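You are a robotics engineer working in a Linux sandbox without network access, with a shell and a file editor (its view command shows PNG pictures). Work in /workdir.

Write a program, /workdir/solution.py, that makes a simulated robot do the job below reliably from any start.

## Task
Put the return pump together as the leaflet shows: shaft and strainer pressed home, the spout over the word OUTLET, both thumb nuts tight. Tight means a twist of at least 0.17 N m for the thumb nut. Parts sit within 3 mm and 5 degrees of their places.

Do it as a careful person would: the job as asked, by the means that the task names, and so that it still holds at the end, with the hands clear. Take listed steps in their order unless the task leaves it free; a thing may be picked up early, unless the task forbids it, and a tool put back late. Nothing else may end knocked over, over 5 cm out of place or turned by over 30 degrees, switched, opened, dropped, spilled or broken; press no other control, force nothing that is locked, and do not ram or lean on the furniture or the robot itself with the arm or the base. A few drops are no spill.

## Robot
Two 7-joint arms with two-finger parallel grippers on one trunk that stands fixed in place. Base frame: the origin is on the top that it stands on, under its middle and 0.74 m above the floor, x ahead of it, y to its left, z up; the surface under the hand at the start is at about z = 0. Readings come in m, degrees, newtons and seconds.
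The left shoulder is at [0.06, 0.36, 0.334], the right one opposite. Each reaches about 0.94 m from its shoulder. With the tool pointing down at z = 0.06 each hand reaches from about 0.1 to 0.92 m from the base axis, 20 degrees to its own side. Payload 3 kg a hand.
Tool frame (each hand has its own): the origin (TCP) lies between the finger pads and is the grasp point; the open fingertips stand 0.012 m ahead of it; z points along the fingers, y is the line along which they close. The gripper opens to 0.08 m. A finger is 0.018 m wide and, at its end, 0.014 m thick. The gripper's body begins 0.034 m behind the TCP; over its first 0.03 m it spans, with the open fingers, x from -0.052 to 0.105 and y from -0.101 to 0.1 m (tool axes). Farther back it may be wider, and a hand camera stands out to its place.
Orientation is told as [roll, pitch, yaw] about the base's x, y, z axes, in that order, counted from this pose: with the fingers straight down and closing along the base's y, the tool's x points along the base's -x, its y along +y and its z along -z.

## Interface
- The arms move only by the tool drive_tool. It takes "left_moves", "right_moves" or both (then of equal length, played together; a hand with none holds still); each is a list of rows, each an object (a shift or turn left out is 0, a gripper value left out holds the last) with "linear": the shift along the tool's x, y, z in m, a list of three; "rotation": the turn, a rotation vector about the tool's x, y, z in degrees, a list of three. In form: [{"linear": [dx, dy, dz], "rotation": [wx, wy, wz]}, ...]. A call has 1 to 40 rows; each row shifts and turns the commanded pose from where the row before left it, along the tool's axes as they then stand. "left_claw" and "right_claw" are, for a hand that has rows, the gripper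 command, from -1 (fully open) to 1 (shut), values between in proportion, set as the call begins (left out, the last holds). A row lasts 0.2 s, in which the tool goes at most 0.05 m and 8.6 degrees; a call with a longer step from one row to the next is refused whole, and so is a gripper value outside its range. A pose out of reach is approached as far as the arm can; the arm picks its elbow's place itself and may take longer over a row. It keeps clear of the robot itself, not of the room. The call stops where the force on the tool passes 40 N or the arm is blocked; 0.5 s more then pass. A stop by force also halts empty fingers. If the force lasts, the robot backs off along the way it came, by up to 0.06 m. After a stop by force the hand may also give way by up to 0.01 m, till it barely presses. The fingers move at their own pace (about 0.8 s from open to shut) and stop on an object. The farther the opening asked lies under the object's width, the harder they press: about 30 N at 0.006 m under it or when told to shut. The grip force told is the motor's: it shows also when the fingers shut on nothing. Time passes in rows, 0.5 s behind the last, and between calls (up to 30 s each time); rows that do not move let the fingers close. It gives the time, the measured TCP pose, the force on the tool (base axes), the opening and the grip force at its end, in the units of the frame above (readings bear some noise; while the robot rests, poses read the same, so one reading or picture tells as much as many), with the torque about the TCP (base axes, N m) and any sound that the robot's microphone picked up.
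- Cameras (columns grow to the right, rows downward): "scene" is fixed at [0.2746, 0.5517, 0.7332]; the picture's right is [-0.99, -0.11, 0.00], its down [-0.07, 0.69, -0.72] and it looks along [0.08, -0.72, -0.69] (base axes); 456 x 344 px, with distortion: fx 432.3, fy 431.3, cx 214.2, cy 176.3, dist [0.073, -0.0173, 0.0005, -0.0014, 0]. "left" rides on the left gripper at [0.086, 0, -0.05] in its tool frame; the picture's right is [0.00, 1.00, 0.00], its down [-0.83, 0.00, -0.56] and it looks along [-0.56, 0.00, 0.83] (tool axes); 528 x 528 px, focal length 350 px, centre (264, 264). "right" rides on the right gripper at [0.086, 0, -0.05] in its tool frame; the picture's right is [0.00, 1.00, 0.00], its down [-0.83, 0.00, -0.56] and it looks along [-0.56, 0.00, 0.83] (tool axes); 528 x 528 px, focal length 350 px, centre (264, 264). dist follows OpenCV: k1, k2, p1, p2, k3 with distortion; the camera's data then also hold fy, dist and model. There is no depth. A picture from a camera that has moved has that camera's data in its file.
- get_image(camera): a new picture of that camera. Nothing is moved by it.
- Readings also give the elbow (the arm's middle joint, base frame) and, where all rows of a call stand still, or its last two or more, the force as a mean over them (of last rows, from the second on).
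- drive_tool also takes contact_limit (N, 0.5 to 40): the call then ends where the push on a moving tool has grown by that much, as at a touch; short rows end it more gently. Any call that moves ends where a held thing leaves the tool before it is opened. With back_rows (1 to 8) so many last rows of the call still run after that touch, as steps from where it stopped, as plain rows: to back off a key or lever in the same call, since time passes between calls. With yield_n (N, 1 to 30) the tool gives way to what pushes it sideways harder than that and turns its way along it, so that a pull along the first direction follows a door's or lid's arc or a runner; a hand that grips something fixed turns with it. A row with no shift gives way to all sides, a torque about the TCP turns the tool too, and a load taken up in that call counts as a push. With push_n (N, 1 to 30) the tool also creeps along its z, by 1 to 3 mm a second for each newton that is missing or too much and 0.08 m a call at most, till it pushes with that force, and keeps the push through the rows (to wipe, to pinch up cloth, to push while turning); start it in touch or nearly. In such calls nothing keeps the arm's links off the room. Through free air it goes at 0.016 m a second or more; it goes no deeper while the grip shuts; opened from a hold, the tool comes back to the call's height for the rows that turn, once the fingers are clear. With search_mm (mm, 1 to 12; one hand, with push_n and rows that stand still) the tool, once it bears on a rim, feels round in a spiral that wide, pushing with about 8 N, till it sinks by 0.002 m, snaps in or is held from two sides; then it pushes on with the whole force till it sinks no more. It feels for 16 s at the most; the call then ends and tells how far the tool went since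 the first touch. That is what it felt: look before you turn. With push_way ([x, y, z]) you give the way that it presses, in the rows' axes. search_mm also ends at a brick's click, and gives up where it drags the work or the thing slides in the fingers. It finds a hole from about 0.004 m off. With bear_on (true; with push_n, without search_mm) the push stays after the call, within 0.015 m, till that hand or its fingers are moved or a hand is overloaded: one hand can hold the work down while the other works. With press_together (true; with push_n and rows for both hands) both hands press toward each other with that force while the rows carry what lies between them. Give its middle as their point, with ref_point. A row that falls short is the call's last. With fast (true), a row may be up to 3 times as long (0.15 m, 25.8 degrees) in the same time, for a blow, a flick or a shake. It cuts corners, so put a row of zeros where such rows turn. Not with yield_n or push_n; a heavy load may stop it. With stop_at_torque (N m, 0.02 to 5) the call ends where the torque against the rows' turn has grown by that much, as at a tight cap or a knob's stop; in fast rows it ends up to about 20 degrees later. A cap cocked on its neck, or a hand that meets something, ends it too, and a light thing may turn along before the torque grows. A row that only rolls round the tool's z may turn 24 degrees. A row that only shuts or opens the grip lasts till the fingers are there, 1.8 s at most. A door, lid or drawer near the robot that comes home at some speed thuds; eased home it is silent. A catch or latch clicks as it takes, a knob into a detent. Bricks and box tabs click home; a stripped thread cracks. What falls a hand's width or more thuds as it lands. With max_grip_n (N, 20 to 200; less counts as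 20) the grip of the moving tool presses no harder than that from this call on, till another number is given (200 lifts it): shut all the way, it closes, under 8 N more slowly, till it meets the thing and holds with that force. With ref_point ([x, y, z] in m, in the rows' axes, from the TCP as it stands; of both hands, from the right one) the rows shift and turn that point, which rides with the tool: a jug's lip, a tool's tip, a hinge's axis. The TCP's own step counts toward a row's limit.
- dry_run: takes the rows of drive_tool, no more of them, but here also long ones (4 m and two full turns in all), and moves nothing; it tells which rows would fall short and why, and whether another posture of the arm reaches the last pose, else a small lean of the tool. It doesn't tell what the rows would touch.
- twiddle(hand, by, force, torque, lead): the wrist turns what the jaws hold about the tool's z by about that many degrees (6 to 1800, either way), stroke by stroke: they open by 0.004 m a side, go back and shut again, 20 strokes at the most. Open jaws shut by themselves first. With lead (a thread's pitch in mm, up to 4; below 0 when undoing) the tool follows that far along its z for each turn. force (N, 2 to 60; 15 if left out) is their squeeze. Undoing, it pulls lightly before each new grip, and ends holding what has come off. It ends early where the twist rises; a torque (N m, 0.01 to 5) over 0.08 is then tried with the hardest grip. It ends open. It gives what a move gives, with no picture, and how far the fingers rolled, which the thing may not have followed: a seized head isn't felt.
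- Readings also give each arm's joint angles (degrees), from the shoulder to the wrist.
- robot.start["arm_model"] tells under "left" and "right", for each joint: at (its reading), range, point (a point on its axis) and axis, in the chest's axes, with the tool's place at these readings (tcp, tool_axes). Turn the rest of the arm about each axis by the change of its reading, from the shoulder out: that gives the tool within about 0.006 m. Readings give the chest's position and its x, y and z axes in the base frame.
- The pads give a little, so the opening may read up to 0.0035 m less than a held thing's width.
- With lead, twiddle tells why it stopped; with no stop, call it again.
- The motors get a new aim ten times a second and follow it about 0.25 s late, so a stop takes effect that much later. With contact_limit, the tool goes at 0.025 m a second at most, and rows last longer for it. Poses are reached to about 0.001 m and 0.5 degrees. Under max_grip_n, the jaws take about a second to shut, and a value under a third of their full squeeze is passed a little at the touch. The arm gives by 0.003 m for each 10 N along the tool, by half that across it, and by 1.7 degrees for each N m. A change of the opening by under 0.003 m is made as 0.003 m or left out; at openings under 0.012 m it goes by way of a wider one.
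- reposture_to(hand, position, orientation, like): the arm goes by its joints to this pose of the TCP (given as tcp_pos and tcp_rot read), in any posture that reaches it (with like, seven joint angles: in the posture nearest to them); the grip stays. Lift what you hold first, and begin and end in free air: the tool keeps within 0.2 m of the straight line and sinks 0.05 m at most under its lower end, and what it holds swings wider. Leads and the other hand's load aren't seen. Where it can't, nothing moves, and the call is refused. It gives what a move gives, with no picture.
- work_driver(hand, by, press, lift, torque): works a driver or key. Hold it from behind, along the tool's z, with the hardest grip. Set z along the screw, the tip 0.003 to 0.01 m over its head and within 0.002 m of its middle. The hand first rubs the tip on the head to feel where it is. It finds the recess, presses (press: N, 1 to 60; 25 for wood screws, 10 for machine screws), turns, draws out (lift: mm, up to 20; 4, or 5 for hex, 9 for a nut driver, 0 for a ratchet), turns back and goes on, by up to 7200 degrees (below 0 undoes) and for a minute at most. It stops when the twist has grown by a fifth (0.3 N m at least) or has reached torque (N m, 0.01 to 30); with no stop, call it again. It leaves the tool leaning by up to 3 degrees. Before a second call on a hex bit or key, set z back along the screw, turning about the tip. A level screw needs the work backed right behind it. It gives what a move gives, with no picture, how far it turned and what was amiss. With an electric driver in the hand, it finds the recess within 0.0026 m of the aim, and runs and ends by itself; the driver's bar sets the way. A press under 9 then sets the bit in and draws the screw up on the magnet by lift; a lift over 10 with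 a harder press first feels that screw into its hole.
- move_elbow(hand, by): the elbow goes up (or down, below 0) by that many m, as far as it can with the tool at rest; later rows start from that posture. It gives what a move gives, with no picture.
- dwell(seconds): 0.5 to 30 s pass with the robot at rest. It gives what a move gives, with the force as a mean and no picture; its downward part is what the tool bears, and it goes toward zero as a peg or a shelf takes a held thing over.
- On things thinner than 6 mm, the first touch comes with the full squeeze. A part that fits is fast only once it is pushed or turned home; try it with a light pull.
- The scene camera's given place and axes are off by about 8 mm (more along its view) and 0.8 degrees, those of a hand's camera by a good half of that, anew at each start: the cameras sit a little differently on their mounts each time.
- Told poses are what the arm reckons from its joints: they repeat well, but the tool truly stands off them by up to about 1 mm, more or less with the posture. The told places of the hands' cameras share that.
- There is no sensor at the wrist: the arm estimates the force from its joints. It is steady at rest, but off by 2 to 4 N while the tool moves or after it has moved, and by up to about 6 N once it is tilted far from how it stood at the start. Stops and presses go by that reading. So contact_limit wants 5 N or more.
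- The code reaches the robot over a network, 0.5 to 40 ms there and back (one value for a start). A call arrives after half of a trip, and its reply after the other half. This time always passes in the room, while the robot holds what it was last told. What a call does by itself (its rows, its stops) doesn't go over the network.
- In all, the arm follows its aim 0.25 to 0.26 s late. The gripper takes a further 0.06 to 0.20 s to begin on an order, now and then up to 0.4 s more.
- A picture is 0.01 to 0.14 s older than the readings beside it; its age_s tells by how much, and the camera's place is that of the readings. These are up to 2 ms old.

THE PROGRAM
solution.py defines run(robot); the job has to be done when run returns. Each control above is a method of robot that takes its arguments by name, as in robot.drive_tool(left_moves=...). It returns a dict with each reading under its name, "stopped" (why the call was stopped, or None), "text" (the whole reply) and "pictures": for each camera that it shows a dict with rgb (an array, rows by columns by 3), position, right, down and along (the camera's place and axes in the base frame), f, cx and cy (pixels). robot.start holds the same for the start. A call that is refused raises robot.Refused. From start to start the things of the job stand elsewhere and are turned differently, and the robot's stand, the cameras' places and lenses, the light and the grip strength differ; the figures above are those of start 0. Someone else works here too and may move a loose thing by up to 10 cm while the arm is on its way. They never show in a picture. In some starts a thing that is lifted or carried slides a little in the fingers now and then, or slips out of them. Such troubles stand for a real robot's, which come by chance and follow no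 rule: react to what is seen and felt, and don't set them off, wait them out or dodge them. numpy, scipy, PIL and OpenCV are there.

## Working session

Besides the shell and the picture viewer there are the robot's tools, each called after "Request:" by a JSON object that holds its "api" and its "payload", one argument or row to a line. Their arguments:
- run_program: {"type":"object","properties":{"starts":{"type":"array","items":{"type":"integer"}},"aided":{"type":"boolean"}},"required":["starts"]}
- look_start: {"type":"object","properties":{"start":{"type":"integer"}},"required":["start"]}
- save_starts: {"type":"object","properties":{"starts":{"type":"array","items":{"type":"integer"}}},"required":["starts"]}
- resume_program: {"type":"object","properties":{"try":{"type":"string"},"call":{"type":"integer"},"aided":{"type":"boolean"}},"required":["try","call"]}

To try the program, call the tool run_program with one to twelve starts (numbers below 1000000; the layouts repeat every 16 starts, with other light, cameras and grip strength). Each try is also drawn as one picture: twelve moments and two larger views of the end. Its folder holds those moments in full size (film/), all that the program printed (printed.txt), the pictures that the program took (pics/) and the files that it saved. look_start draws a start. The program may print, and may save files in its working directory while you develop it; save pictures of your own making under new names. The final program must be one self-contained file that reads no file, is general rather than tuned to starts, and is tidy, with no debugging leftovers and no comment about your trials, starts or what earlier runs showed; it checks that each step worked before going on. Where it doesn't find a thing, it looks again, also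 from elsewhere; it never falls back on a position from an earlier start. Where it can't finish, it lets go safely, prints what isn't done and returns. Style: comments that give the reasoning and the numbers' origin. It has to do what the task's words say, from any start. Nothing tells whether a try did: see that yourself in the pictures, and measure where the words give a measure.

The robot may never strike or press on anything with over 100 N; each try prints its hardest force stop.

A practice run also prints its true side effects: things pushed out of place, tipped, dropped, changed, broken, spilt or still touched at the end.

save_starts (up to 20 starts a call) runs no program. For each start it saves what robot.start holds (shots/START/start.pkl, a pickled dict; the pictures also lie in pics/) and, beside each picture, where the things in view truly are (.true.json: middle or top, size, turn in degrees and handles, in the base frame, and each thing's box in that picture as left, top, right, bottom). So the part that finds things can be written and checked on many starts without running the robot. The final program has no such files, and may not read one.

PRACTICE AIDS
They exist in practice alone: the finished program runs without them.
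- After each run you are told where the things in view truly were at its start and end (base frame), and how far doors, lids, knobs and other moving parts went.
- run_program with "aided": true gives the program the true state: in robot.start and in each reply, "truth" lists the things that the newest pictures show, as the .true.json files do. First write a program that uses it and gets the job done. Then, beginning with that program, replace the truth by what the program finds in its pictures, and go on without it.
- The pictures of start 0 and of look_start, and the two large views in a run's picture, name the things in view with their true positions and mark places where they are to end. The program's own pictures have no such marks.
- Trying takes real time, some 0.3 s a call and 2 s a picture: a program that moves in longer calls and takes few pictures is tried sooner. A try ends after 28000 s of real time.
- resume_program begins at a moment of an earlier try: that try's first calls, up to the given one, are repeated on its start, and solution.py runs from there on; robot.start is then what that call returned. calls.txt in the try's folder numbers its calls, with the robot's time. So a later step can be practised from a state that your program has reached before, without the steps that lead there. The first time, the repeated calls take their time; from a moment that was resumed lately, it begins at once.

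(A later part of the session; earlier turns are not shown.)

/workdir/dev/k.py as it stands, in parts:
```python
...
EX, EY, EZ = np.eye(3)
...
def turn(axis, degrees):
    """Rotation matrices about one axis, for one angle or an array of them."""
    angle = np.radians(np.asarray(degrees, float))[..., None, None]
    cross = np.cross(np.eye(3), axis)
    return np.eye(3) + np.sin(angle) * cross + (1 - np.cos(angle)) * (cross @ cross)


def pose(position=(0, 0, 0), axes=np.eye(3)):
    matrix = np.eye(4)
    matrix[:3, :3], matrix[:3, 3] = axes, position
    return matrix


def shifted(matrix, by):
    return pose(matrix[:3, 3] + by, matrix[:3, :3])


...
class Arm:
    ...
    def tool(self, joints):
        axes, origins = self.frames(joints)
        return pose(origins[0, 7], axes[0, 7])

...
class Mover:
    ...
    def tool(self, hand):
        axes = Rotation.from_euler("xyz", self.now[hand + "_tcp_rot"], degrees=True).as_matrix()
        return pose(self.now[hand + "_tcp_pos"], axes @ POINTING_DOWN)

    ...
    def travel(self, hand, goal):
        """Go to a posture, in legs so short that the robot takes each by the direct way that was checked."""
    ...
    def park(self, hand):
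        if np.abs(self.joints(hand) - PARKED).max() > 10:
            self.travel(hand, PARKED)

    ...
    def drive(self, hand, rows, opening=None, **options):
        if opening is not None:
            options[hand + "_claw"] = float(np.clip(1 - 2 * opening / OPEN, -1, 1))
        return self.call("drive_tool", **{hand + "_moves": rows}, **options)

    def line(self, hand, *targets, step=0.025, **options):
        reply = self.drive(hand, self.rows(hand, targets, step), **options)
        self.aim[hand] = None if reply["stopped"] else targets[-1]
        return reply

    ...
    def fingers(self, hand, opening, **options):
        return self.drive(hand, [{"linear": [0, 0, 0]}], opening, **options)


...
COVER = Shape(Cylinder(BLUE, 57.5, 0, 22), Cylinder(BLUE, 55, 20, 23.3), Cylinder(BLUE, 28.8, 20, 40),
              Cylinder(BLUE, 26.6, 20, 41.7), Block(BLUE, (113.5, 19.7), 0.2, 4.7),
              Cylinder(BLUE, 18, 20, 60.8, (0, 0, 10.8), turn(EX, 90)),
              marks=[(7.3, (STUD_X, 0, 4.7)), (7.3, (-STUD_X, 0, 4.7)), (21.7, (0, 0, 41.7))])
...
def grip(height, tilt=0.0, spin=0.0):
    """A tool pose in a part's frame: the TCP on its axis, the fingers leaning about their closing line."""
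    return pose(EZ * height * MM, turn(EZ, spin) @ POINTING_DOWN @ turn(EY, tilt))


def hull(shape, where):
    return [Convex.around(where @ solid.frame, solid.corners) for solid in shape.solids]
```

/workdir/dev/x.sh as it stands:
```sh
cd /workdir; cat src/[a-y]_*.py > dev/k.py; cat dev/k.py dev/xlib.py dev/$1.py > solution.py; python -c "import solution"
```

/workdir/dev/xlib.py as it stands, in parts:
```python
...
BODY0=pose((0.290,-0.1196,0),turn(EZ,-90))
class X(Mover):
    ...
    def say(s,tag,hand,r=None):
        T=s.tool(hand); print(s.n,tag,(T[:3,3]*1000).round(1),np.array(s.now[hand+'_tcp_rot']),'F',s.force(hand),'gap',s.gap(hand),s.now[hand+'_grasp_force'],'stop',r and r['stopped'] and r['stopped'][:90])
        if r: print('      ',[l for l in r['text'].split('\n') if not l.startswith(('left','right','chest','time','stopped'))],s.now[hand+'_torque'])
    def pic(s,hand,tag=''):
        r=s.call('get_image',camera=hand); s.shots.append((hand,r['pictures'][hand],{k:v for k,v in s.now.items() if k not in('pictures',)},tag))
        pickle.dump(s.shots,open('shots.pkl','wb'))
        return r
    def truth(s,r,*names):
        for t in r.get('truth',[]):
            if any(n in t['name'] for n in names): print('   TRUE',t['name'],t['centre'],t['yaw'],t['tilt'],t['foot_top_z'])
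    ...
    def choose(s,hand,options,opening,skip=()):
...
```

View /workdir/pics/m.png

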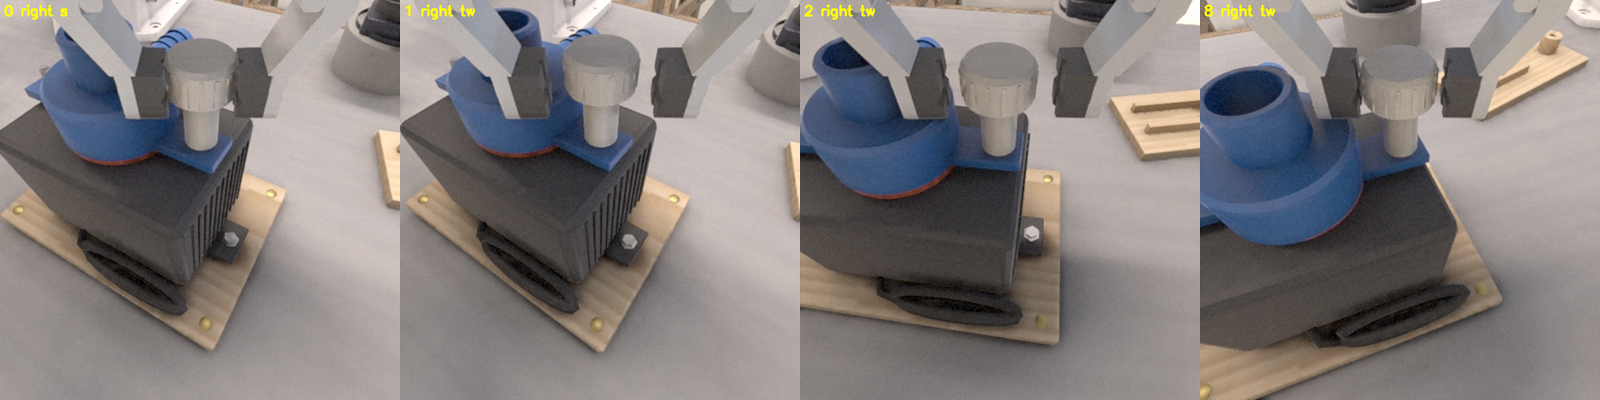

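```bash
cd /workdir
cat > dev/x3.py <<'E'
def run(robot):
    m=X(robot); W,O='left','right'
    m.obstacles['cover']=hull(COVER,BODY0@pose((0,0,0.088)))
    m.line(O,shifted(m.tool(O),EZ*0.08)); m.park(O)
    N=BODY0@pose((-0.046,0,0.093))
    q,tools=m.choose(W,[[shifted(N@grip(33,0,sp),EZ*0.06),N@grip(33,0,sp-50),N@grip(33,0,sp+50),N@grip(33,0,sp)] for sp in (0,180)],0.036)
    m.travel(W,q); m.line(W,tools[0],opening=0.034); T=tools[-1]; m.line(W,T,step=0.005)
    at=lambda a:T@pose(axes=turn(EZ,a)); Z=[{'linear':[0,0,0]}]
    for k in range(7):
        m.drive(W,Z*3,0.034); m.line(W,at(-45)); m.say('shut',W,m.fingers(W,0)); out=[]
        for j in range(9):
            r=m.drive(W,[{'rotation':[0,0,5]}]*2+Z*2); out.append((round(m.now[W+'_tcp_rot'][2],1),m.now[W+'_torque'][2])+(('HEARD',r['heard']) if 'heard' in r else ()))
            if abs(m.now[W+'_torque'][2])>0.6: break
        m.aim[W]=at(-45+10*(j+1)); print(out); m.say('end',W); m.truth(m.pic(W,'s'),'nut','cover')
        if j<8: break
E
bash dev/x.sh x3
```

```text
(no output)
```

Request:
{"api": "resume_program", "payload": {
  "try": "028_start0",
  "call": 292,
  "aided": true
}}

```text
start 0: the program ran to its end; ended at 670 s after 103 calls; force stops 1, the hardest at 43 N; side effects: rp nut1 is still touched; picture: runs/029_start0/film.png
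truly, at the start (base frame, m): impeller middle [0.296, 0.044, 0.033], turned -42.0 degrees; orange seal ring middle [0.145, 0.077, 0.021], turned -74.0 degrees; blue pump cover middle [0.142, -0.193, 0.021], turned 61.0 degrees; ceramic shaft middle [0.119, 0.166, 0.051], turned -74.0 degrees; thumb nut middle [0.285, -0.353, 0.013], turned 62.0 degrees; thumb nut middle [0.237, -0.427, 0.013], turned 158.0 degrees; intake strainer middle [0.447, -0.345, 0.018], turned 138.0 degrees; leaflet middle [0.577, -0.037, 0.133], turned -106.0 degrees
truly, at the end (base frame, m): orange seal ring middle [0.291, -0.12, 0.086], turned -179.0 degrees; blue pump cover middle [0.274, -0.118, 0.112], turned -90.0 degrees; thumb nut middle [0.285, -0.353, 0.013], turned 62.0 degrees; thumb nut middle [0.29, -0.074, 0.11], turned -38.0 degrees; intake strainer middle [0.447, -0.345, 0.018], turned 138.0 degrees; pump parts holder middle [0.135, 0.111, 0.014], turned -74.0 degrees; leaflet middle [0.577, -0.037, 0.133], turned -106.0 degrees
0.285, -0.353, 0.013] 62.0 90 [0.0, 0.025]
   TRUE thumb nut [0.29, -0.074, 0.111] -39.0 0 [0.093, 0.129]
54 shut [289.6 -73.7 126.2] [ -0.1  -0.2 -44.9] F [ 1.2 -1.4  1.1] gap 0.0237 30.3 stop None
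       ['stops so far: 1, the hardest at 43 N'] [0.24, 0.12, -0.15]
[(-55.0, -0.24), (-65.1, -0.23), (-74.9, -0.15), (-84.9, -0.21), (-95.0, -0.12), (-104.9, -0.11), (-114.8, -0.26), (-124.8, -0.27), (-135.1, -0.24)]
63 end [290.1 -73.7 125.9] [  -0.1   -0.2 -135.1] F [-0.1  0.9  0.8] gap 0.0237 30.1 stop None
   TRUE blue pump cover [0.274, -0.12, 0.11] -90.0 4 [0.085, 0.135]
   TRUE thumb nut [0.285, -0.353, 0.013] 62.0 90 [0.0, 0.025]
   TRUE thumb nut [0.29, -0.074, 0.111] -129.0 0 [0.092, 0.129]
67 shut [289.5 -73.4 126.1] [ -0.1  -0.2 -44.9] F [-1.3 -1.5  0.7] gap 0.0237 29.8 stop None
       ['stops so far: 1, the hardest at 43 N'] [0.03, -0.01, -0.07]
[(-54.9, 0.0), (-64.9, -0.21), (-75.2, -0.22), (-85.1, -0.28), (-95.0, -0.11), (-105.0, -0.11), (-114.9, -0.17), (-124.8, -0.12), (-135.1, -0.17)]
76 end [290.  -73.5 125.9] [   0.     0.1 -135.1] F [-0.7  0.6  0.5] gap 0.0237 30.1 stop None
   TRUE blue pump cover [0.274, -0.119, 0.111] -90.0 5 [0.084, 0.137]
   TRUE thumb nut [0.285, -0.353, 0.013] 62.0 90 [0.0, 0.025]
   TRUE thumb nut [0.29, -0.074, 0.11] 141.0 0 [0.092, 0.129]
80 shut [289.7 -73.6 126.1] [ -0.2  -0.1 -45.1] F [-1.7 -2.2  0.1] gap 0.0237 30.0 stop None
       ['stops so far: 1, the hardest at 43 N'] [0.01, 0.07, -0.27]
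[(-54.9, -0.27), (-64.9, -0.23), (-74.8, -0.11), (-85.2, -0.18), (-95.1, -0.23), (-105.0, -0.32), (-115.0, -0.26), (-125.0, -0.1), (-134.9, -0.12)]
89 end [289.8 -73.7 125.9] [  -0.2   -0.1 -134.9] F [ 1.1 -0.4  1.7] gap 0.0237 30.1 stop None
   TRUE blue pump cover [0.274, -0.119, 0.111] -90.0 6 [0.083, 0.139]
   TRUE thumb nut [0.285, -0.353, 0.013] 62.0 90 [0.0, 0.025]
   TRUE thumb nut [0.29, -0.074, 0.11] 51.0 0 [0.092, 0.128]
93 shut [289.7 -73.7 126.4] [  0.1  -0.1 -45. ] F [-1.5 -1.8  0.5] gap 0.0237 30.3 stop None
       ['stops so far: 1, the hardest at 43 N'] [-0.06, -0.09, -0.1]
[(-55.0, -0.22), (-64.9, -0.12), (-74.9, -0.14), (-85.2, -0.13), (-95.1, -0.13), (-105.2, -0.15), (-115.1, -0.1), (-125.0, -0.15), (-135.0, -0.11)]
102 end [289.8 -73.7 126.1] [   0.    -0.1 -135. ] F [ 0.1 -1.4  0.6] gap 0.0237 29.6 stop None
   TRUE blue pump cover [0.274, -0.118, 0.112] -90.0 7 [0.082, 0.141]
   TRUE thumb nut [0.285, -0.353, 0.013] 62.0 90 [0.0, 0.025]
   TRUE thumb nut [0.29, -0.074, 0.11] -38.0 0 [0.092, 0.128]
```

```bash
cd /workdir
grep -v "0.285, -0.353\|stops so far" runs/029_start0/printed.txt | head -16 | cut -c1-200; grep -n get_image runs/029_start0/calls.txt | tail -7
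```

```text
choose 1.1667673832708916 [ 47.0379   3.5219  14.9473 138.5275  -1.4721  38.0787 -26.8829]
15 shut [289.5 -73.7 126.6] [  0.   -0.3 -45.2] F [-1.7 -2.4  0.5] gap 0.0237 30.3 stop None
[(-55.1, -0.17), (-65.0, -0.19), (-75.0, -0.1), (-85.0, -0.21), (-94.8, -0.22), (-105.1, -0.27), (-115.1, -0.18), (-124.9, -0.11), (-135.0, -0.11)]
24 end [289.6 -73.8 126.3] [   0.     0.1 -135. ] F [ 0.1 -0.3  0. ] gap 0.0237 30.8 stop None
   TRUE blue pump cover [0.274, -0.121, 0.109] -91.0 0 [0.088, 0.13]
   TRUE thumb nut [0.29, -0.074, 0.111] 141.0 0 [0.093, 0.13]
28 shut [289.6 -73.8 126.2] [ -0.2  -0.1 -45. ] F [-1.5 -2.   1.3] gap 0.0237 30.0 stop None
[(-54.7, -0.21), (-65.2, -0.1), (-75.1, -0.09), (-85.0, -0.1), (-95.0, -0.2), (-104.8, -0.19), (-114.8, -0.09), (-125.0, -0.12), (-135.1, -0.16)]
37 end [289.9 -74.  126. ] [  -0.2   -0.1 -135.1] F [ 0.7 -0.9  1.5] gap 0.0237 30.0 stop None
   TRUE blue pump cover [0.274, -0.12, 0.109] -90.0 1 [0.087, 0.132]
   TRUE thumb nut [0.29, -0.074, 0.111] 51.0 0 [0.093, 0.129]
41 shut [289.7 -73.8 126.3] [  0.1   0.  -45.1] F [ 0.1 -0.5  0.6] gap 0.0237 30.3 stop None
[(-55.0, -0.17), (-64.8, -0.17), (-74.8, -0.23), (-85.1, -0.16), (-95.0, -0.25), (-105.0, -0.06), (-114.9, -0.03), (-124.8, -0.08), (-134.8, -0.21)]
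50 end [290.  -73.8 126.1] [   0.     0.  -134.8] F [ 0.2 -1.2  1.7] gap 0.0237 30.4 stop None
   TRUE blue pump cover [0.274, -0.12, 0.11] -90.0 2 [0.086, 0.134]
   TRUE thumb nut [0.29, -0.074, 0.111] -39.0 0 [0.093, 0.129]
317:317 567.6 s get_image
330:330 584.5 s get_image
343:343 601.4 s get_image
356:356 618.7 s get_image
369:369 635.9 s get_image
382:382 653.0 s get_image
395:395 670.3 s get_image
```

```bash
cd /workdir; ls; ls src dev runs
```

```text
dev
dev_sum.py
pics
runs
shots
solution.py
src
start0
dev:
E0_left.npy
ba.py
build.sh
k.py
lib0.py
mont.py
show.py
t1.py
t2.py
t3.py
truth.py
util.py
vz.py
x.sh
x0_left.npy
x0_right.npy
x1.py
x2.py
x3.py
xlib.py

runs:
002_start0
003_start0
004_start0
005_start0
006_start1
006_start2
006_start3
007_start10
007_start11
007_start12
007_start13
007_start14
007_start15
007_start4
007_start5
007_start6
007_start7
007_start8
007_start9
008_start0
009_start0
010_start0
011_start0
012_start0
013_start0
014_start0
015_start0
016_start0
017_start0
018_start0
019_start0
020_start0
021_start0
022_start0
023_start0
024_start0
025_start0
026_start0
027_start0
028_start0
029_start0

src:
a_geom.py
b_arm.py
c_move.py
d_shapes.py
e_view.py
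f_parts.py
```

```bash
cd /workdir; cat src/a_geom.py src/b_arm.py
```

```text
import copy
import itertools

import cv2
import numpy as np
from scipy.optimize import least_squares
from scipy.spatial.transform import Rotation

HANDS = ("left", "right")
EX, EY, EZ = np.eye(3)
MM = 0.001


class Trouble(Exception):
    """A step did not work; the text says what was seen or felt."""


# ------------------------------------------------------------------ geometry
# Poses are 4 x 4 matrices in the base frame, lengths in m, angles in degrees.

POINTING_DOWN = np.diag([-1.0, 1.0, -1.0])  # the tool's axes at [0, 0, 0]


def unit(v):
    return v / np.maximum(np.linalg.norm(v, axis=-1, keepdims=True), 1e-12)


def length(v):
    return np.linalg.norm(v, axis=-1)


def turn(axis, degrees):
    """Rotation matrices about one axis, for one angle or an array of them."""
    angle = np.radians(np.asarray(degrees, float))[..., None, None]
    cross = np.cross(np.eye(3), axis)
    return np.eye(3) + np.sin(angle) * cross + (1 - np.cos(angle)) * (cross @ cross)


def pose(position=(0, 0, 0), axes=np.eye(3)):
    matrix = np.eye(4)
    matrix[:3, :3], matrix[:3, 3] = axes, position
    return matrix


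def shifted(matrix, by):
    return pose(matrix[:3, 3] + by, matrix[:3, :3])


def apply(matrix, points):
    return np.asarray(points) @ matrix[:3, :3].T + matrix[:3, 3]


def inverse(matrix):
    return pose(-matrix[:3, :3].T @ matrix[:3, 3], matrix[:3, :3].T)


def rotvec(axes):
    return Rotation.from_matrix(axes).as_rotvec(degrees=True)


def from_rotvec(vector):
    return Rotation.from_rotvec(vector, degrees=True).as_matrix()


def angle_between(a, b):
    return np.degrees(np.arctan2(length(np.cross(a, b)), np.dot(a, b)))


def heading(v):
    return np.degrees(np.arctan2(v[1], v[0]))


def wrapped(degrees):
    return (degrees + 180) % 360 - 180


def between(a, b, share):
    """The pose that lies this share of the way from a to b."""
    axes = a[:3, :3] @ from_rotvec(share * rotvec(a[:3, :3].T @ b[:3, :3]))
    return pose(a[:3, 3] + share * (b[:3, 3] - a[:3, 3]), axes)


class Convex:
    """An obstacle bounded by planes. Near its edges the distance comes out too small, which is safe."""

    def __init__(self, frame, normals, offsets):
        self.normals = np.asarray(normals, float) @ frame[:3, :3].T
        self.offsets = np.asarray(offsets, float) + self.normals @ frame[:3, 3]

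    @classmethod
    def around(cls, frame, points, more_normals=()):
        """The hull of some points, bounded in 26 directions."""
        normals = [n for n in itertools.product((-1, 0, 1), repeat=3) if any(n)]
        normals = unit(np.array(normals + list(more_normals), float))
        return cls(frame, normals, (np.asarray(points) @ normals.T).max(0))

    @classmethod
    def box(cls, frame, low, high):
        return cls.around(frame, list(itertools.product(*zip(low, high))))

    def distance(self, points):
        return (points @ self.normals.T - self.offsets).max(-1)


# ------------------------------------------------------------------ the arms
# Link lengths, read from the joint points in robot.start["arm_model"].
UPPER_ARM, FOREARM, ELBOW_OFFSET, WRIST_OFFSET, WRIST_TO_TCP = 0.316, 0.384, 0.0825, 0.088, 0.207

# Balls that cover an arm: (link, centre in that link's frame, radius), sized from pictures of it.
# Link 0 is the foot, with its origin at the shoulder; link 7 is the tool.
BALLS = [(0, (0, 0, -0.30), 0.085), (0, (-0.07, 0, -0.31), 0.095), (0, (0, 0, -0.23), 0.07),
         (0, (0, 0, -0.16), 0.065), (0, (0, 0, -0.09), 0.07),
         (1, (0, -0.062, 0), 0.068), (1, (0, 0.062, 0), 0.068),
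         (2, (0, 0, 0.09), 0.068), (2, (0, 0, 0.16), 0.062), (2, (0, 0, 0.23), 0.062),
         (3, (0, -0.05, 0), 0.062), (3, (0, 0.05, 0), 0.062),
         (5, (0, 0, -0.30), 0.062), (5, (0, 0, -0.23), 0.06), (5, (0, 0.02, -0.16), 0.055),
         (5, (0, 0.065, -0.11), 0.04), (5, (0, 0.075, -0.06), 0.042), (5, (0, 0.07, 0), 0.055),
         (6, (0, 0, 0), 0.055), (6, (-0.088, 0, -0.03), 0.055), (6, (-0.088, 0, 0.02), 0.052),
         (7, (0, 0, -0.135), 0.05), (7, (-0.04, 0.045, -0.12), 0.033), (7, (-0.04, -0.045, -0.12), 0.033),
         (7, (0, -0.07, -0.068), 0.04), (7, (0, -0.025, -0.068), 0.042),
         (7, (0, 0.025, -0.068), 0.042), (7, (0, 0.07, -0.068), 0.04),
         (7, (-0.036, 0, -0.058), 0.03), (7, (0.052, 0, -0.075), 0.018), (7, (0.092, 0, -0.056), 0.026),
         (7, (0, -0.035, -0.012), 0.026), (7, (0, 0.035, -0.012), 0.026)]
BALL_LINK = np.array([ball[0] for ball in BALLS])
BALL_CENTRE = np.array([ball[1] for ball in BALLS], float)
BALL_RADIUS = np.array([ball[2] for ball in BALLS])
BALL_IS_HAND = (BALL_LINK == 7) & (BALL_CENTRE[:, 2] > -0.1)


def box_skin(low, high, spacing):
    """Points on the faces of a box."""
    ticks = [np.linspace(a, b, int(np.ceil((b - a) / spacing)) + 1) for a, b in zip(low, high)]
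    points = np.array(list(itertools.product(*ticks)))
    return points[(np.isclose(points, low) | np.isclose(points, high)).any(1)]


# The gripper's body, the lump on its back and its camera, in the tool's frame.
HAND_SKIN = np.vstack([box_skin((-0.022, -0.102, -0.1), (0.022, 0.102, -0.034), 0.018),
                       box_skin((-0.052, -0.02, -0.1), (0.03, 0.02, -0.036), 0.018),
                       box_skin((0.072, -0.016, -0.075), (0.108, 0.016, -0.036), 0.018)])


def finger_skin(opening):
    """Points on both fingers: 18 mm wide, 14 mm thick at the tips and 26 mm at the roots."""
    finger = np.vstack([box_skin((-0.009, 0, -0.012), (0.009, 0.014, 0.012), 0.012),
                        box_skin((-0.011, 0.002, -0.034), (0.011, 0.026, -0.022), 0.012)])
    finger = finger + EY * opening / 2
    return np.vstack([finger, finger * (1, -1, 1)])


class Arm:
    """Forward and inverse kinematics of one arm, in the joint angles that the robot tells."""

    def __init__(self, hand, start):
        model = start["arm_model"][hand]
        self.shoulder = np.array(model["point"][0]) + start["chest position"]
        self.low, self.high = np.array(model["range"]).T
        mirror = np.sign(model["axis"][0][2])  # the left arm counts its roll joints the other way
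        self.sign = np.array([mirror, 1, mirror, 1, mirror, 1, mirror])

    def frames(self, joints):
        """Axes and origins of links 0 to 7, for rows of joint angles."""
        q = np.atleast_2d(joints) * self.sign
        axes = [np.broadcast_to(np.eye(3), (len(q), 3, 3))]
        for k in range(7):
            axes.append(axes[-1] @ turn(EY if k % 2 else EZ, q[:, k]))
        shoulder = np.broadcast_to(self.shoulder, (len(q), 3))
        elbow = shoulder + axes[3] @ (ELBOW_OFFSET, 0, UPPER_ARM)
        wrist = elbow + axes[4] @ (-ELBOW_OFFSET, 0, FOREARM)
        tcp = wrist + axes[6] @ (-WRIST_OFFSET, 0, WRIST_TO_TCP)
        return np.stack(axes, 1), np.stack([shoulder] * 3 + [elbow] * 2 + [wrist] * 2 + [tcp], 1)

    def tool(self, joints):
        axes, origins = self.frames(joints)
        return pose(origins[0, 7], axes[0, 7])

    def balls(self, joints):
        axes, origins = self.frames(joints)
        return origins[:, BALL_LINK] + np.einsum("nbij,bj->nbi", axes[:, BALL_LINK], BALL_CENTRE)

    def slack(self, joints):
        """How far each posture is from its nearest joint stop."""
        return np.minimum(joints - self.low, self.high - joints).min(-1)

    def postures(self, tool, step=4.0):
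        """Postures that reach a pose: with the last joint fixed, the others follow in closed form."""
        q7 = np.arange(self.low[6], self.high[6], step) * self.sign[6]
        axes6 = tool[:3, :3] @ turn(EZ, -q7)
        to_shoulder = self.shoulder - (tool[:3, 3] - axes6 @ (-WRIST_OFFSET, 0, WRIST_TO_TCP))
        upper, fore = np.hypot(UPPER_ARM, ELBOW_OFFSET), np.hypot(FOREARM, ELBOW_OFFSET)
        straight = np.arctan2(ELBOW_OFFSET, UPPER_ARM) + np.arctan2(ELBOW_OFFSET, FOREARM)
        found = []
        with np.errstate(invalid="ignore"):
            # The distance from wrist to shoulder sets the elbow's bend.
            cosine = (length(to_shoulder) ** 2 - upper ** 2 - fore ** 2) / (2 * upper * fore)
            q4 = np.degrees(straight + np.arccos(cosine))
            v4 = -turn(EY, -q4) @ (ELBOW_OFFSET, 0, UPPER_ARM) - (-ELBOW_OFFSET, 0, FOREARM)
            v6 = np.einsum("nji,nj->ni", axes6, to_shoulder)
            # That same line, seen from links 4 and 6, sets the two joints between them.
            spread = np.arccos(v4[:, 2] / np.hypot(v6[:, 0], v6[:, 2]))
            for wrist_side in (1, -1):
                q6 = np.degrees(np.arctan2(-v6[:, 0], v6[:, 2]) + wrist_side * spread)
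                v5 = np.einsum("nij,nj->ni", turn(EY, q6), v6)
                q5 = np.degrees(np.arctan2(0, v4[:, 0]) - np.arctan2(v5[:, 1], v5[:, 0]))
                axes3 = axes6 @ turn(EY, -q6) @ turn(EZ, -q5) @ turn(EY, -q4)
                for side in (1, -1):
                    q1 = np.degrees(np.arctan2(side * axes3[:, 1, 2], side * axes3[:, 0, 2]))
                    q2 = side * np.degrees(np.arccos(np.clip(axes3[:, 2, 2], -1, 1)))
                    q3 = np.degrees(np.arctan2(side * axes3[:, 2, 1], -side * axes3[:, 2, 0]))
                    found.append(np.c_[q1, q2, q3, q4, q5, q6, q7])
        joints = np.vstack(found) * self.sign
        joints = joints[np.isfinite(joints).all(1)]
        joints = self.low + (joints - self.low) % 360
        return joints[self.slack(joints) > 0]

    def jacobian(self, joints):
        axes, origins = self.frames(joints)
        about = np.stack([axes[:, k + 1, :, 1 if k % 2 else 2] for k in range(7)], 1) * self.sign[:, None]
        through = origins[:, [0, 0, 0, 4, 5, 5, 7]]
        return np.concatenate([np.cross(about, origins[:, 7:] - through), about], 2).transpose(0, 2, 1)

    def nearby(self, joints, tool):
        """The postures next to the given ones that reach a pose; NaN where there is none."""
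        joints = np.atleast_2d(joints).astype(float)
        for _ in range(6):
            axes, origins = self.frames(joints)
            twist = np.radians(rotvec(tool[:3, :3] @ axes[:, 7].transpose(0, 2, 1)))
            miss = np.c_[tool[:3, 3] - origins[:, 7], twist]
            jacobian = self.jacobian(joints)
            square = jacobian @ jacobian.transpose(0, 2, 1) + 1e-5 * np.eye(6)
            step = jacobian.transpose(0, 2, 1) @ np.linalg.solve(square, miss[..., None])
            joints = joints + np.clip(np.degrees(step[..., 0]), -20, 20)
        joints[length(miss) > 0.002] = np.nan
        return joints
```

```bash
cd /workdir; cat src/c_move.py
```

```text
# ------------------------------------------------------------------ moving without knocking things
OPEN = 0.08  # the gripper's full opening
# The trunk as the hand cameras show it: a foot, a bracket and a pole that leans back by 7 degrees.
TRUNK = [Convex.box(pose(), (-0.065, -0.052, 0), (0.045, 0.052, 0.08)),
         Convex.box(pose(), (-0.135, -0.035, 0.07), (0.075, 0.035, 0.115)),
         Convex.box(pose((-0.012, 0, 0.1), turn(EY, -7)), (-0.022, -0.022, 0), (0.022, 0.022, 1.0))]
# A wall stands behind the bench, beyond the leaflet.
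WALL = Convex(pose(), [-EX], [-0.78])
# Folded out to its own side, an arm leaves the whole work area to the other one.
PARKED = np.array([-95.0, -15, 0, 125, 0, 70, 0])
# Loose parts stand up to 92 mm tall and may have been moved, so free travel stays above them.
TRAVEL_FLOOR = 0.095
TRAVEL_MARGIN = 0.025
# Pairs of balls of one arm that can meet.
_near, _far = np.meshgrid(np.arange(len(BALLS)), np.arange(len(BALLS)), indexing="ij")
_can_meet = (((BALL_LINK[_near] <= 2) & (BALL_LINK[_far] >= 5) & (BALL_CENTRE[_far, 2] > -0.2))
             | (np.isin(BALL_LINK[_near], (3, 5)) & (BALL_CENTRE[_near, 2] < -0.1) & BALL_IS_HAND[_far]))
SELF_PAIRS = _near[_can_meet], _far[_can_meet]


def other(hand):
    return HANDS[1 - HANDS.index(hand)]


def shortfall(value, wanted):
    """0 from the wanted value on, rising to 1 where nothing is left."""
    return np.clip(1 - value / wanted, 0, None) ** 2


class Mover:
    """Both arms, the obstacles known so far, and the robot's latest readings."""

    def __init__(self, robot):
        self.robot = robot
        self.now = dict(robot.start)
        self.arms = {hand: Arm(hand, robot.start) for hand in HANDS}
        self.obstacles = {}  # name: Convex pieces
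        self.load = {hand: np.zeros((0, 3)) for hand in HANDS}  # points of a held part, tool frame
        self.aim = {}  # the commanded pose of each tool, where it is known
        self.random = np.random.default_rng(0)

    def call(self, control, **arguments):
        try:
            reply = getattr(self.robot, control)(**arguments)
        except self.robot.Refused as refusal:
            raise Trouble(f"{control} was refused: {refusal}") from refusal
        self.now.update(reply)
        return reply

    def tool(self, hand):
        axes = Rotation.from_euler("xyz", self.now[hand + "_tcp_rot"], degrees=True).as_matrix()
        return pose(self.now[hand + "_tcp_pos"], axes @ POINTING_DOWN)

    def joints(self, hand):
        return np.array(self.now[hand + "_joint angles"], float)

    def gap(self, hand):
        return self.now[hand + "_finger_gap"]

    def force(self, hand):
        return np.array(self.now[hand + "_force"], float)

    # -- clearances

    def pieces(self, skip=()):
        known = [piece for name, pieces in self.obstacles.items() if name not in skip for piece in pieces]
        return known + TRUNK + [WALL]

    def hand_room(self, tool, opening, skip=()):
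        """Clearance of the gripper's body, and of its fingers, which may come close to the table."""
        rooms = []
        for skin, lift in ((HAND_SKIN, 0.0), (finger_skin(opening), 0.01)):
            points = apply(tool, skin)
            rooms.append(min([points[:, 2].min() + lift] + [p.distance(points).min() for p in self.pieces(skip)]))
        return min(rooms)

    def arm_room(self, hand, joints, travelling=False, neighbour=None):
        """Clearance of each posture; at work the gripper itself is left to hand_room."""
        arm = self.arms[hand]
        balls = arm.balls(joints)
        near, far = SELF_PAIRS
        room = (length(balls[:, near] - balls[:, far]) - BALL_RADIUS[near] - BALL_RADIUS[far]).min(1)
        moving = BALL_LINK > 0
        centres, radii, is_hand = balls[:, moving], BALL_RADIUS[moving], BALL_IS_HAND[moving]
        if len(self.load[hand]):
            axes, origins = arm.frames(joints)
            held = origins[:, 7:] + self.load[hand] @ axes[:, 7].transpose(0, 2, 1)
            fixed = BALL_LINK <= 2
            room = np.minimum(room, (length(held[:, :, None] - balls[:, None, fixed])
                                     - BALL_RADIUS[fixed]).min((1, 2)))
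            centres = np.concatenate([centres, held], 1)
            radii, is_hand = np.r_[radii, np.zeros(held.shape[1])], np.r_[is_hand, np.ones(held.shape[1], bool)]
        others = self.arms[other(hand)].balls(self.joints(other(hand)) if neighbour is None else neighbour)[0]
        room = np.minimum(room, (length(centres[:, :, None] - others) - radii[:, None] - BALL_RADIUS).min((1, 2)))
        if not travelling:
            centres, radii = centres[:, ~is_hand], radii[~is_hand]
        floor = TRAVEL_FLOOR - TRAVEL_MARGIN if travelling else 0.0
        room = np.minimum(room, (centres[..., 2] - floor - radii).min(1))
        for piece in self.pieces():
            room = np.minimum(room, (piece.distance(centres) - radii).min(1))
        return room

    def best_posture(self, hand, tools, start=None, neighbour=PARKED):
        """Cost and posture at the first of some poses that the arm is to pass in straight lines."""
        arm = self.arms[hand]
        joints = arm.postures(tools[-1], step=6.0)
        joints = joints[arm.slack(joints) > 3]
        cost = np.zeros(len(joints))
        for k, tool in enumerate(tools[::-1]):
            if k and len(joints):
                joints = arm.nearby(joints, tool)
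                reached = np.nan_to_num(arm.slack(joints), nan=-1) > 3
                joints, cost = joints[reached], cost[reached]
            if not len(joints):
                return np.inf, None
            room = self.arm_room(hand, joints, k == len(tools) - 1, neighbour)
            # Near a singular posture the arm follows straight lines badly and misjudges forces.
            agility = np.linalg.svd(arm.jacobian(joints) * np.array([1, 1, 1, 0.3, 0.3, 0.3])[:, None])[1][:, -1]
            here = 6 * shortfall(room, 0.04) + 4 * shortfall(arm.slack(joints), 22) + 6 * shortfall(agility, 0.07)
            joints, cost = joints[room > 0.004], np.maximum(cost, here)[room > 0.004]
        if not len(joints):
            return np.inf, None
        # Prefer the elbow up, as the robot itself does, and a short way there.
        start = self.joints(hand) if start is None else start
        cost = cost + (joints[:, 2] / 90) ** 2 + (joints[:, 1] / 120) ** 2 + np.abs(joints - start).max(1) / 300
        return cost.min(), joints[cost.argmin()]

    # -- travel in joint space

    def path(self, hand, goal):
        """Joint waypoints with clear straight ways between them (two growing trees, then shortcuts)."""
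        arm, start = self.arms[hand], self.joints(hand)
        ends = np.array([start, goal])
        end_room = self.arm_room(hand, ends, True)

        def clear(a, b):
            way = np.linspace(a, b, int(np.abs(b - a).max() / 2) + 2)
            # The margin builds up gradually from an end that is itself close to something.
            from_ends = np.abs(way[:, None] - ends).max(2)
            wanted = np.minimum(TRAVEL_MARGIN, (end_room - 0.003 + from_ends * 0.0006).min(1))
            return (self.arm_room(hand, way, True) >= wanted).all()

        if clear(start, goal):
            return [goal]
        trees = [[[start]], [[goal]]]  # each branch lists the waypoints from its root
        for attempt in range(1500):
            grown, facing = trees[attempt % 2], trees[1 - attempt % 2]
            aim = self.random.normal(ends[attempt % 2] * 0.5 + ends.mean(0) * 0.5, 25 + attempt / 10)
            aim = np.clip(aim, arm.low + 8, arm.high - 8)
            branch = min(grown, key=lambda b: length(b[-1] - aim))
            point = branch[-1] + (aim - branch[-1]) * min(1, self.random.uniform(15, 70) / length(aim - branch[-1]))
            if not clear(branch[-1], point):
                continue
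            grown.append(branch + [point])
            partner = min(facing, key=lambda b: length(b[-1] - point))
            if clear(point, partner[-1]):
                way = grown[-1] + partner[::-1]
                way = way[::-1] if attempt % 2 else way
                short, k = [], 0
                while k < len(way) - 1:
                    k = next(j for j in range(len(way) - 1, k, -1) if j == k + 1 or clear(way[k], way[j]))
                    short.append(way[k])
                return short
        raise Trouble(f"no clear way for the {hand} arm")

    def travel(self, hand, goal):
        """Go to a posture, in legs so short that the robot takes each by the direct way that was checked."""
        arm = self.arms[hand]
        for corner in self.path(hand, goal):
            start = self.joints(hand)
            if np.abs(corner - start).max() < 1:
                continue
            for joints in np.linspace(start, corner, int(np.abs(corner - start).max() / 55) + 2)[1:]:
                tool = arm.tool(joints)
                angles = Rotation.from_matrix(tool[:3, :3] @ POINTING_DOWN).as_euler("xyz", degrees=True)
                reply = self.call("reposture_to", hand=hand, position=tool[:3, 3].tolist(),
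                                  orientation=angles.tolist(), like=joints.tolist())
                self.aim[hand] = tool
                if reply["stopped"] or np.abs(self.joints(hand) - joints).max() > 20:
                    raise Trouble(f"the {hand} arm did not arrive: {reply['stopped']}")

    def park(self, hand):
        if np.abs(self.joints(hand) - PARKED).max() > 10:
            self.travel(hand, PARKED)

    # -- straight moves

    def commanded(self, hand):
        """Rows count from the commanded pose, which friction keeps up to a millimetre off the true one."""
        aim, tool = self.aim.get(hand), self.tool(hand)
        if aim is None or length((aim - tool)[:3, 3]) > 2 * MM or length(rotvec(aim[:3, :3].T @ tool[:3, :3])) > 1:
            return tool
        return aim

    def rows(self, hand, targets, step, turn_step=8.0):
        rows, here = [], self.commanded(hand)
        for target in targets:
            way, twist = target[:3, 3] - here[:3, 3], rotvec(here[:3, :3].T @ target[:3, :3])
            count = int(max(length(way) / step, length(twist) / turn_step)) + 1
            rows += [{"linear": (between(here, target, k / count)[:3, :3].T @ way / count).tolist(),
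                      "rotation": (twist / count).tolist()} for k in range(count)]
            here = target
        return rows

    def drive(self, hand, rows, opening=None, **options):
        if opening is not None:
            options[hand + "_claw"] = float(np.clip(1 - 2 * opening / OPEN, -1, 1))
        return self.call("drive_tool", **{hand + "_moves": rows}, **options)

    def line(self, hand, *targets, step=0.025, **options):
        reply = self.drive(hand, self.rows(hand, targets, step), **options)
        self.aim[hand] = None if reply["stopped"] else targets[-1]
        return reply

    def in_reach(self, hand, *targets):
        reply = self.call("dry_run", **{hand + "_moves": self.rows(hand, targets, 0.02)})
        return "fall short" not in reply["text"]

    def fingers(self, hand, opening, **options):
        return self.drive(hand, [{"linear": [0, 0, 0]}], opening, **options)
```

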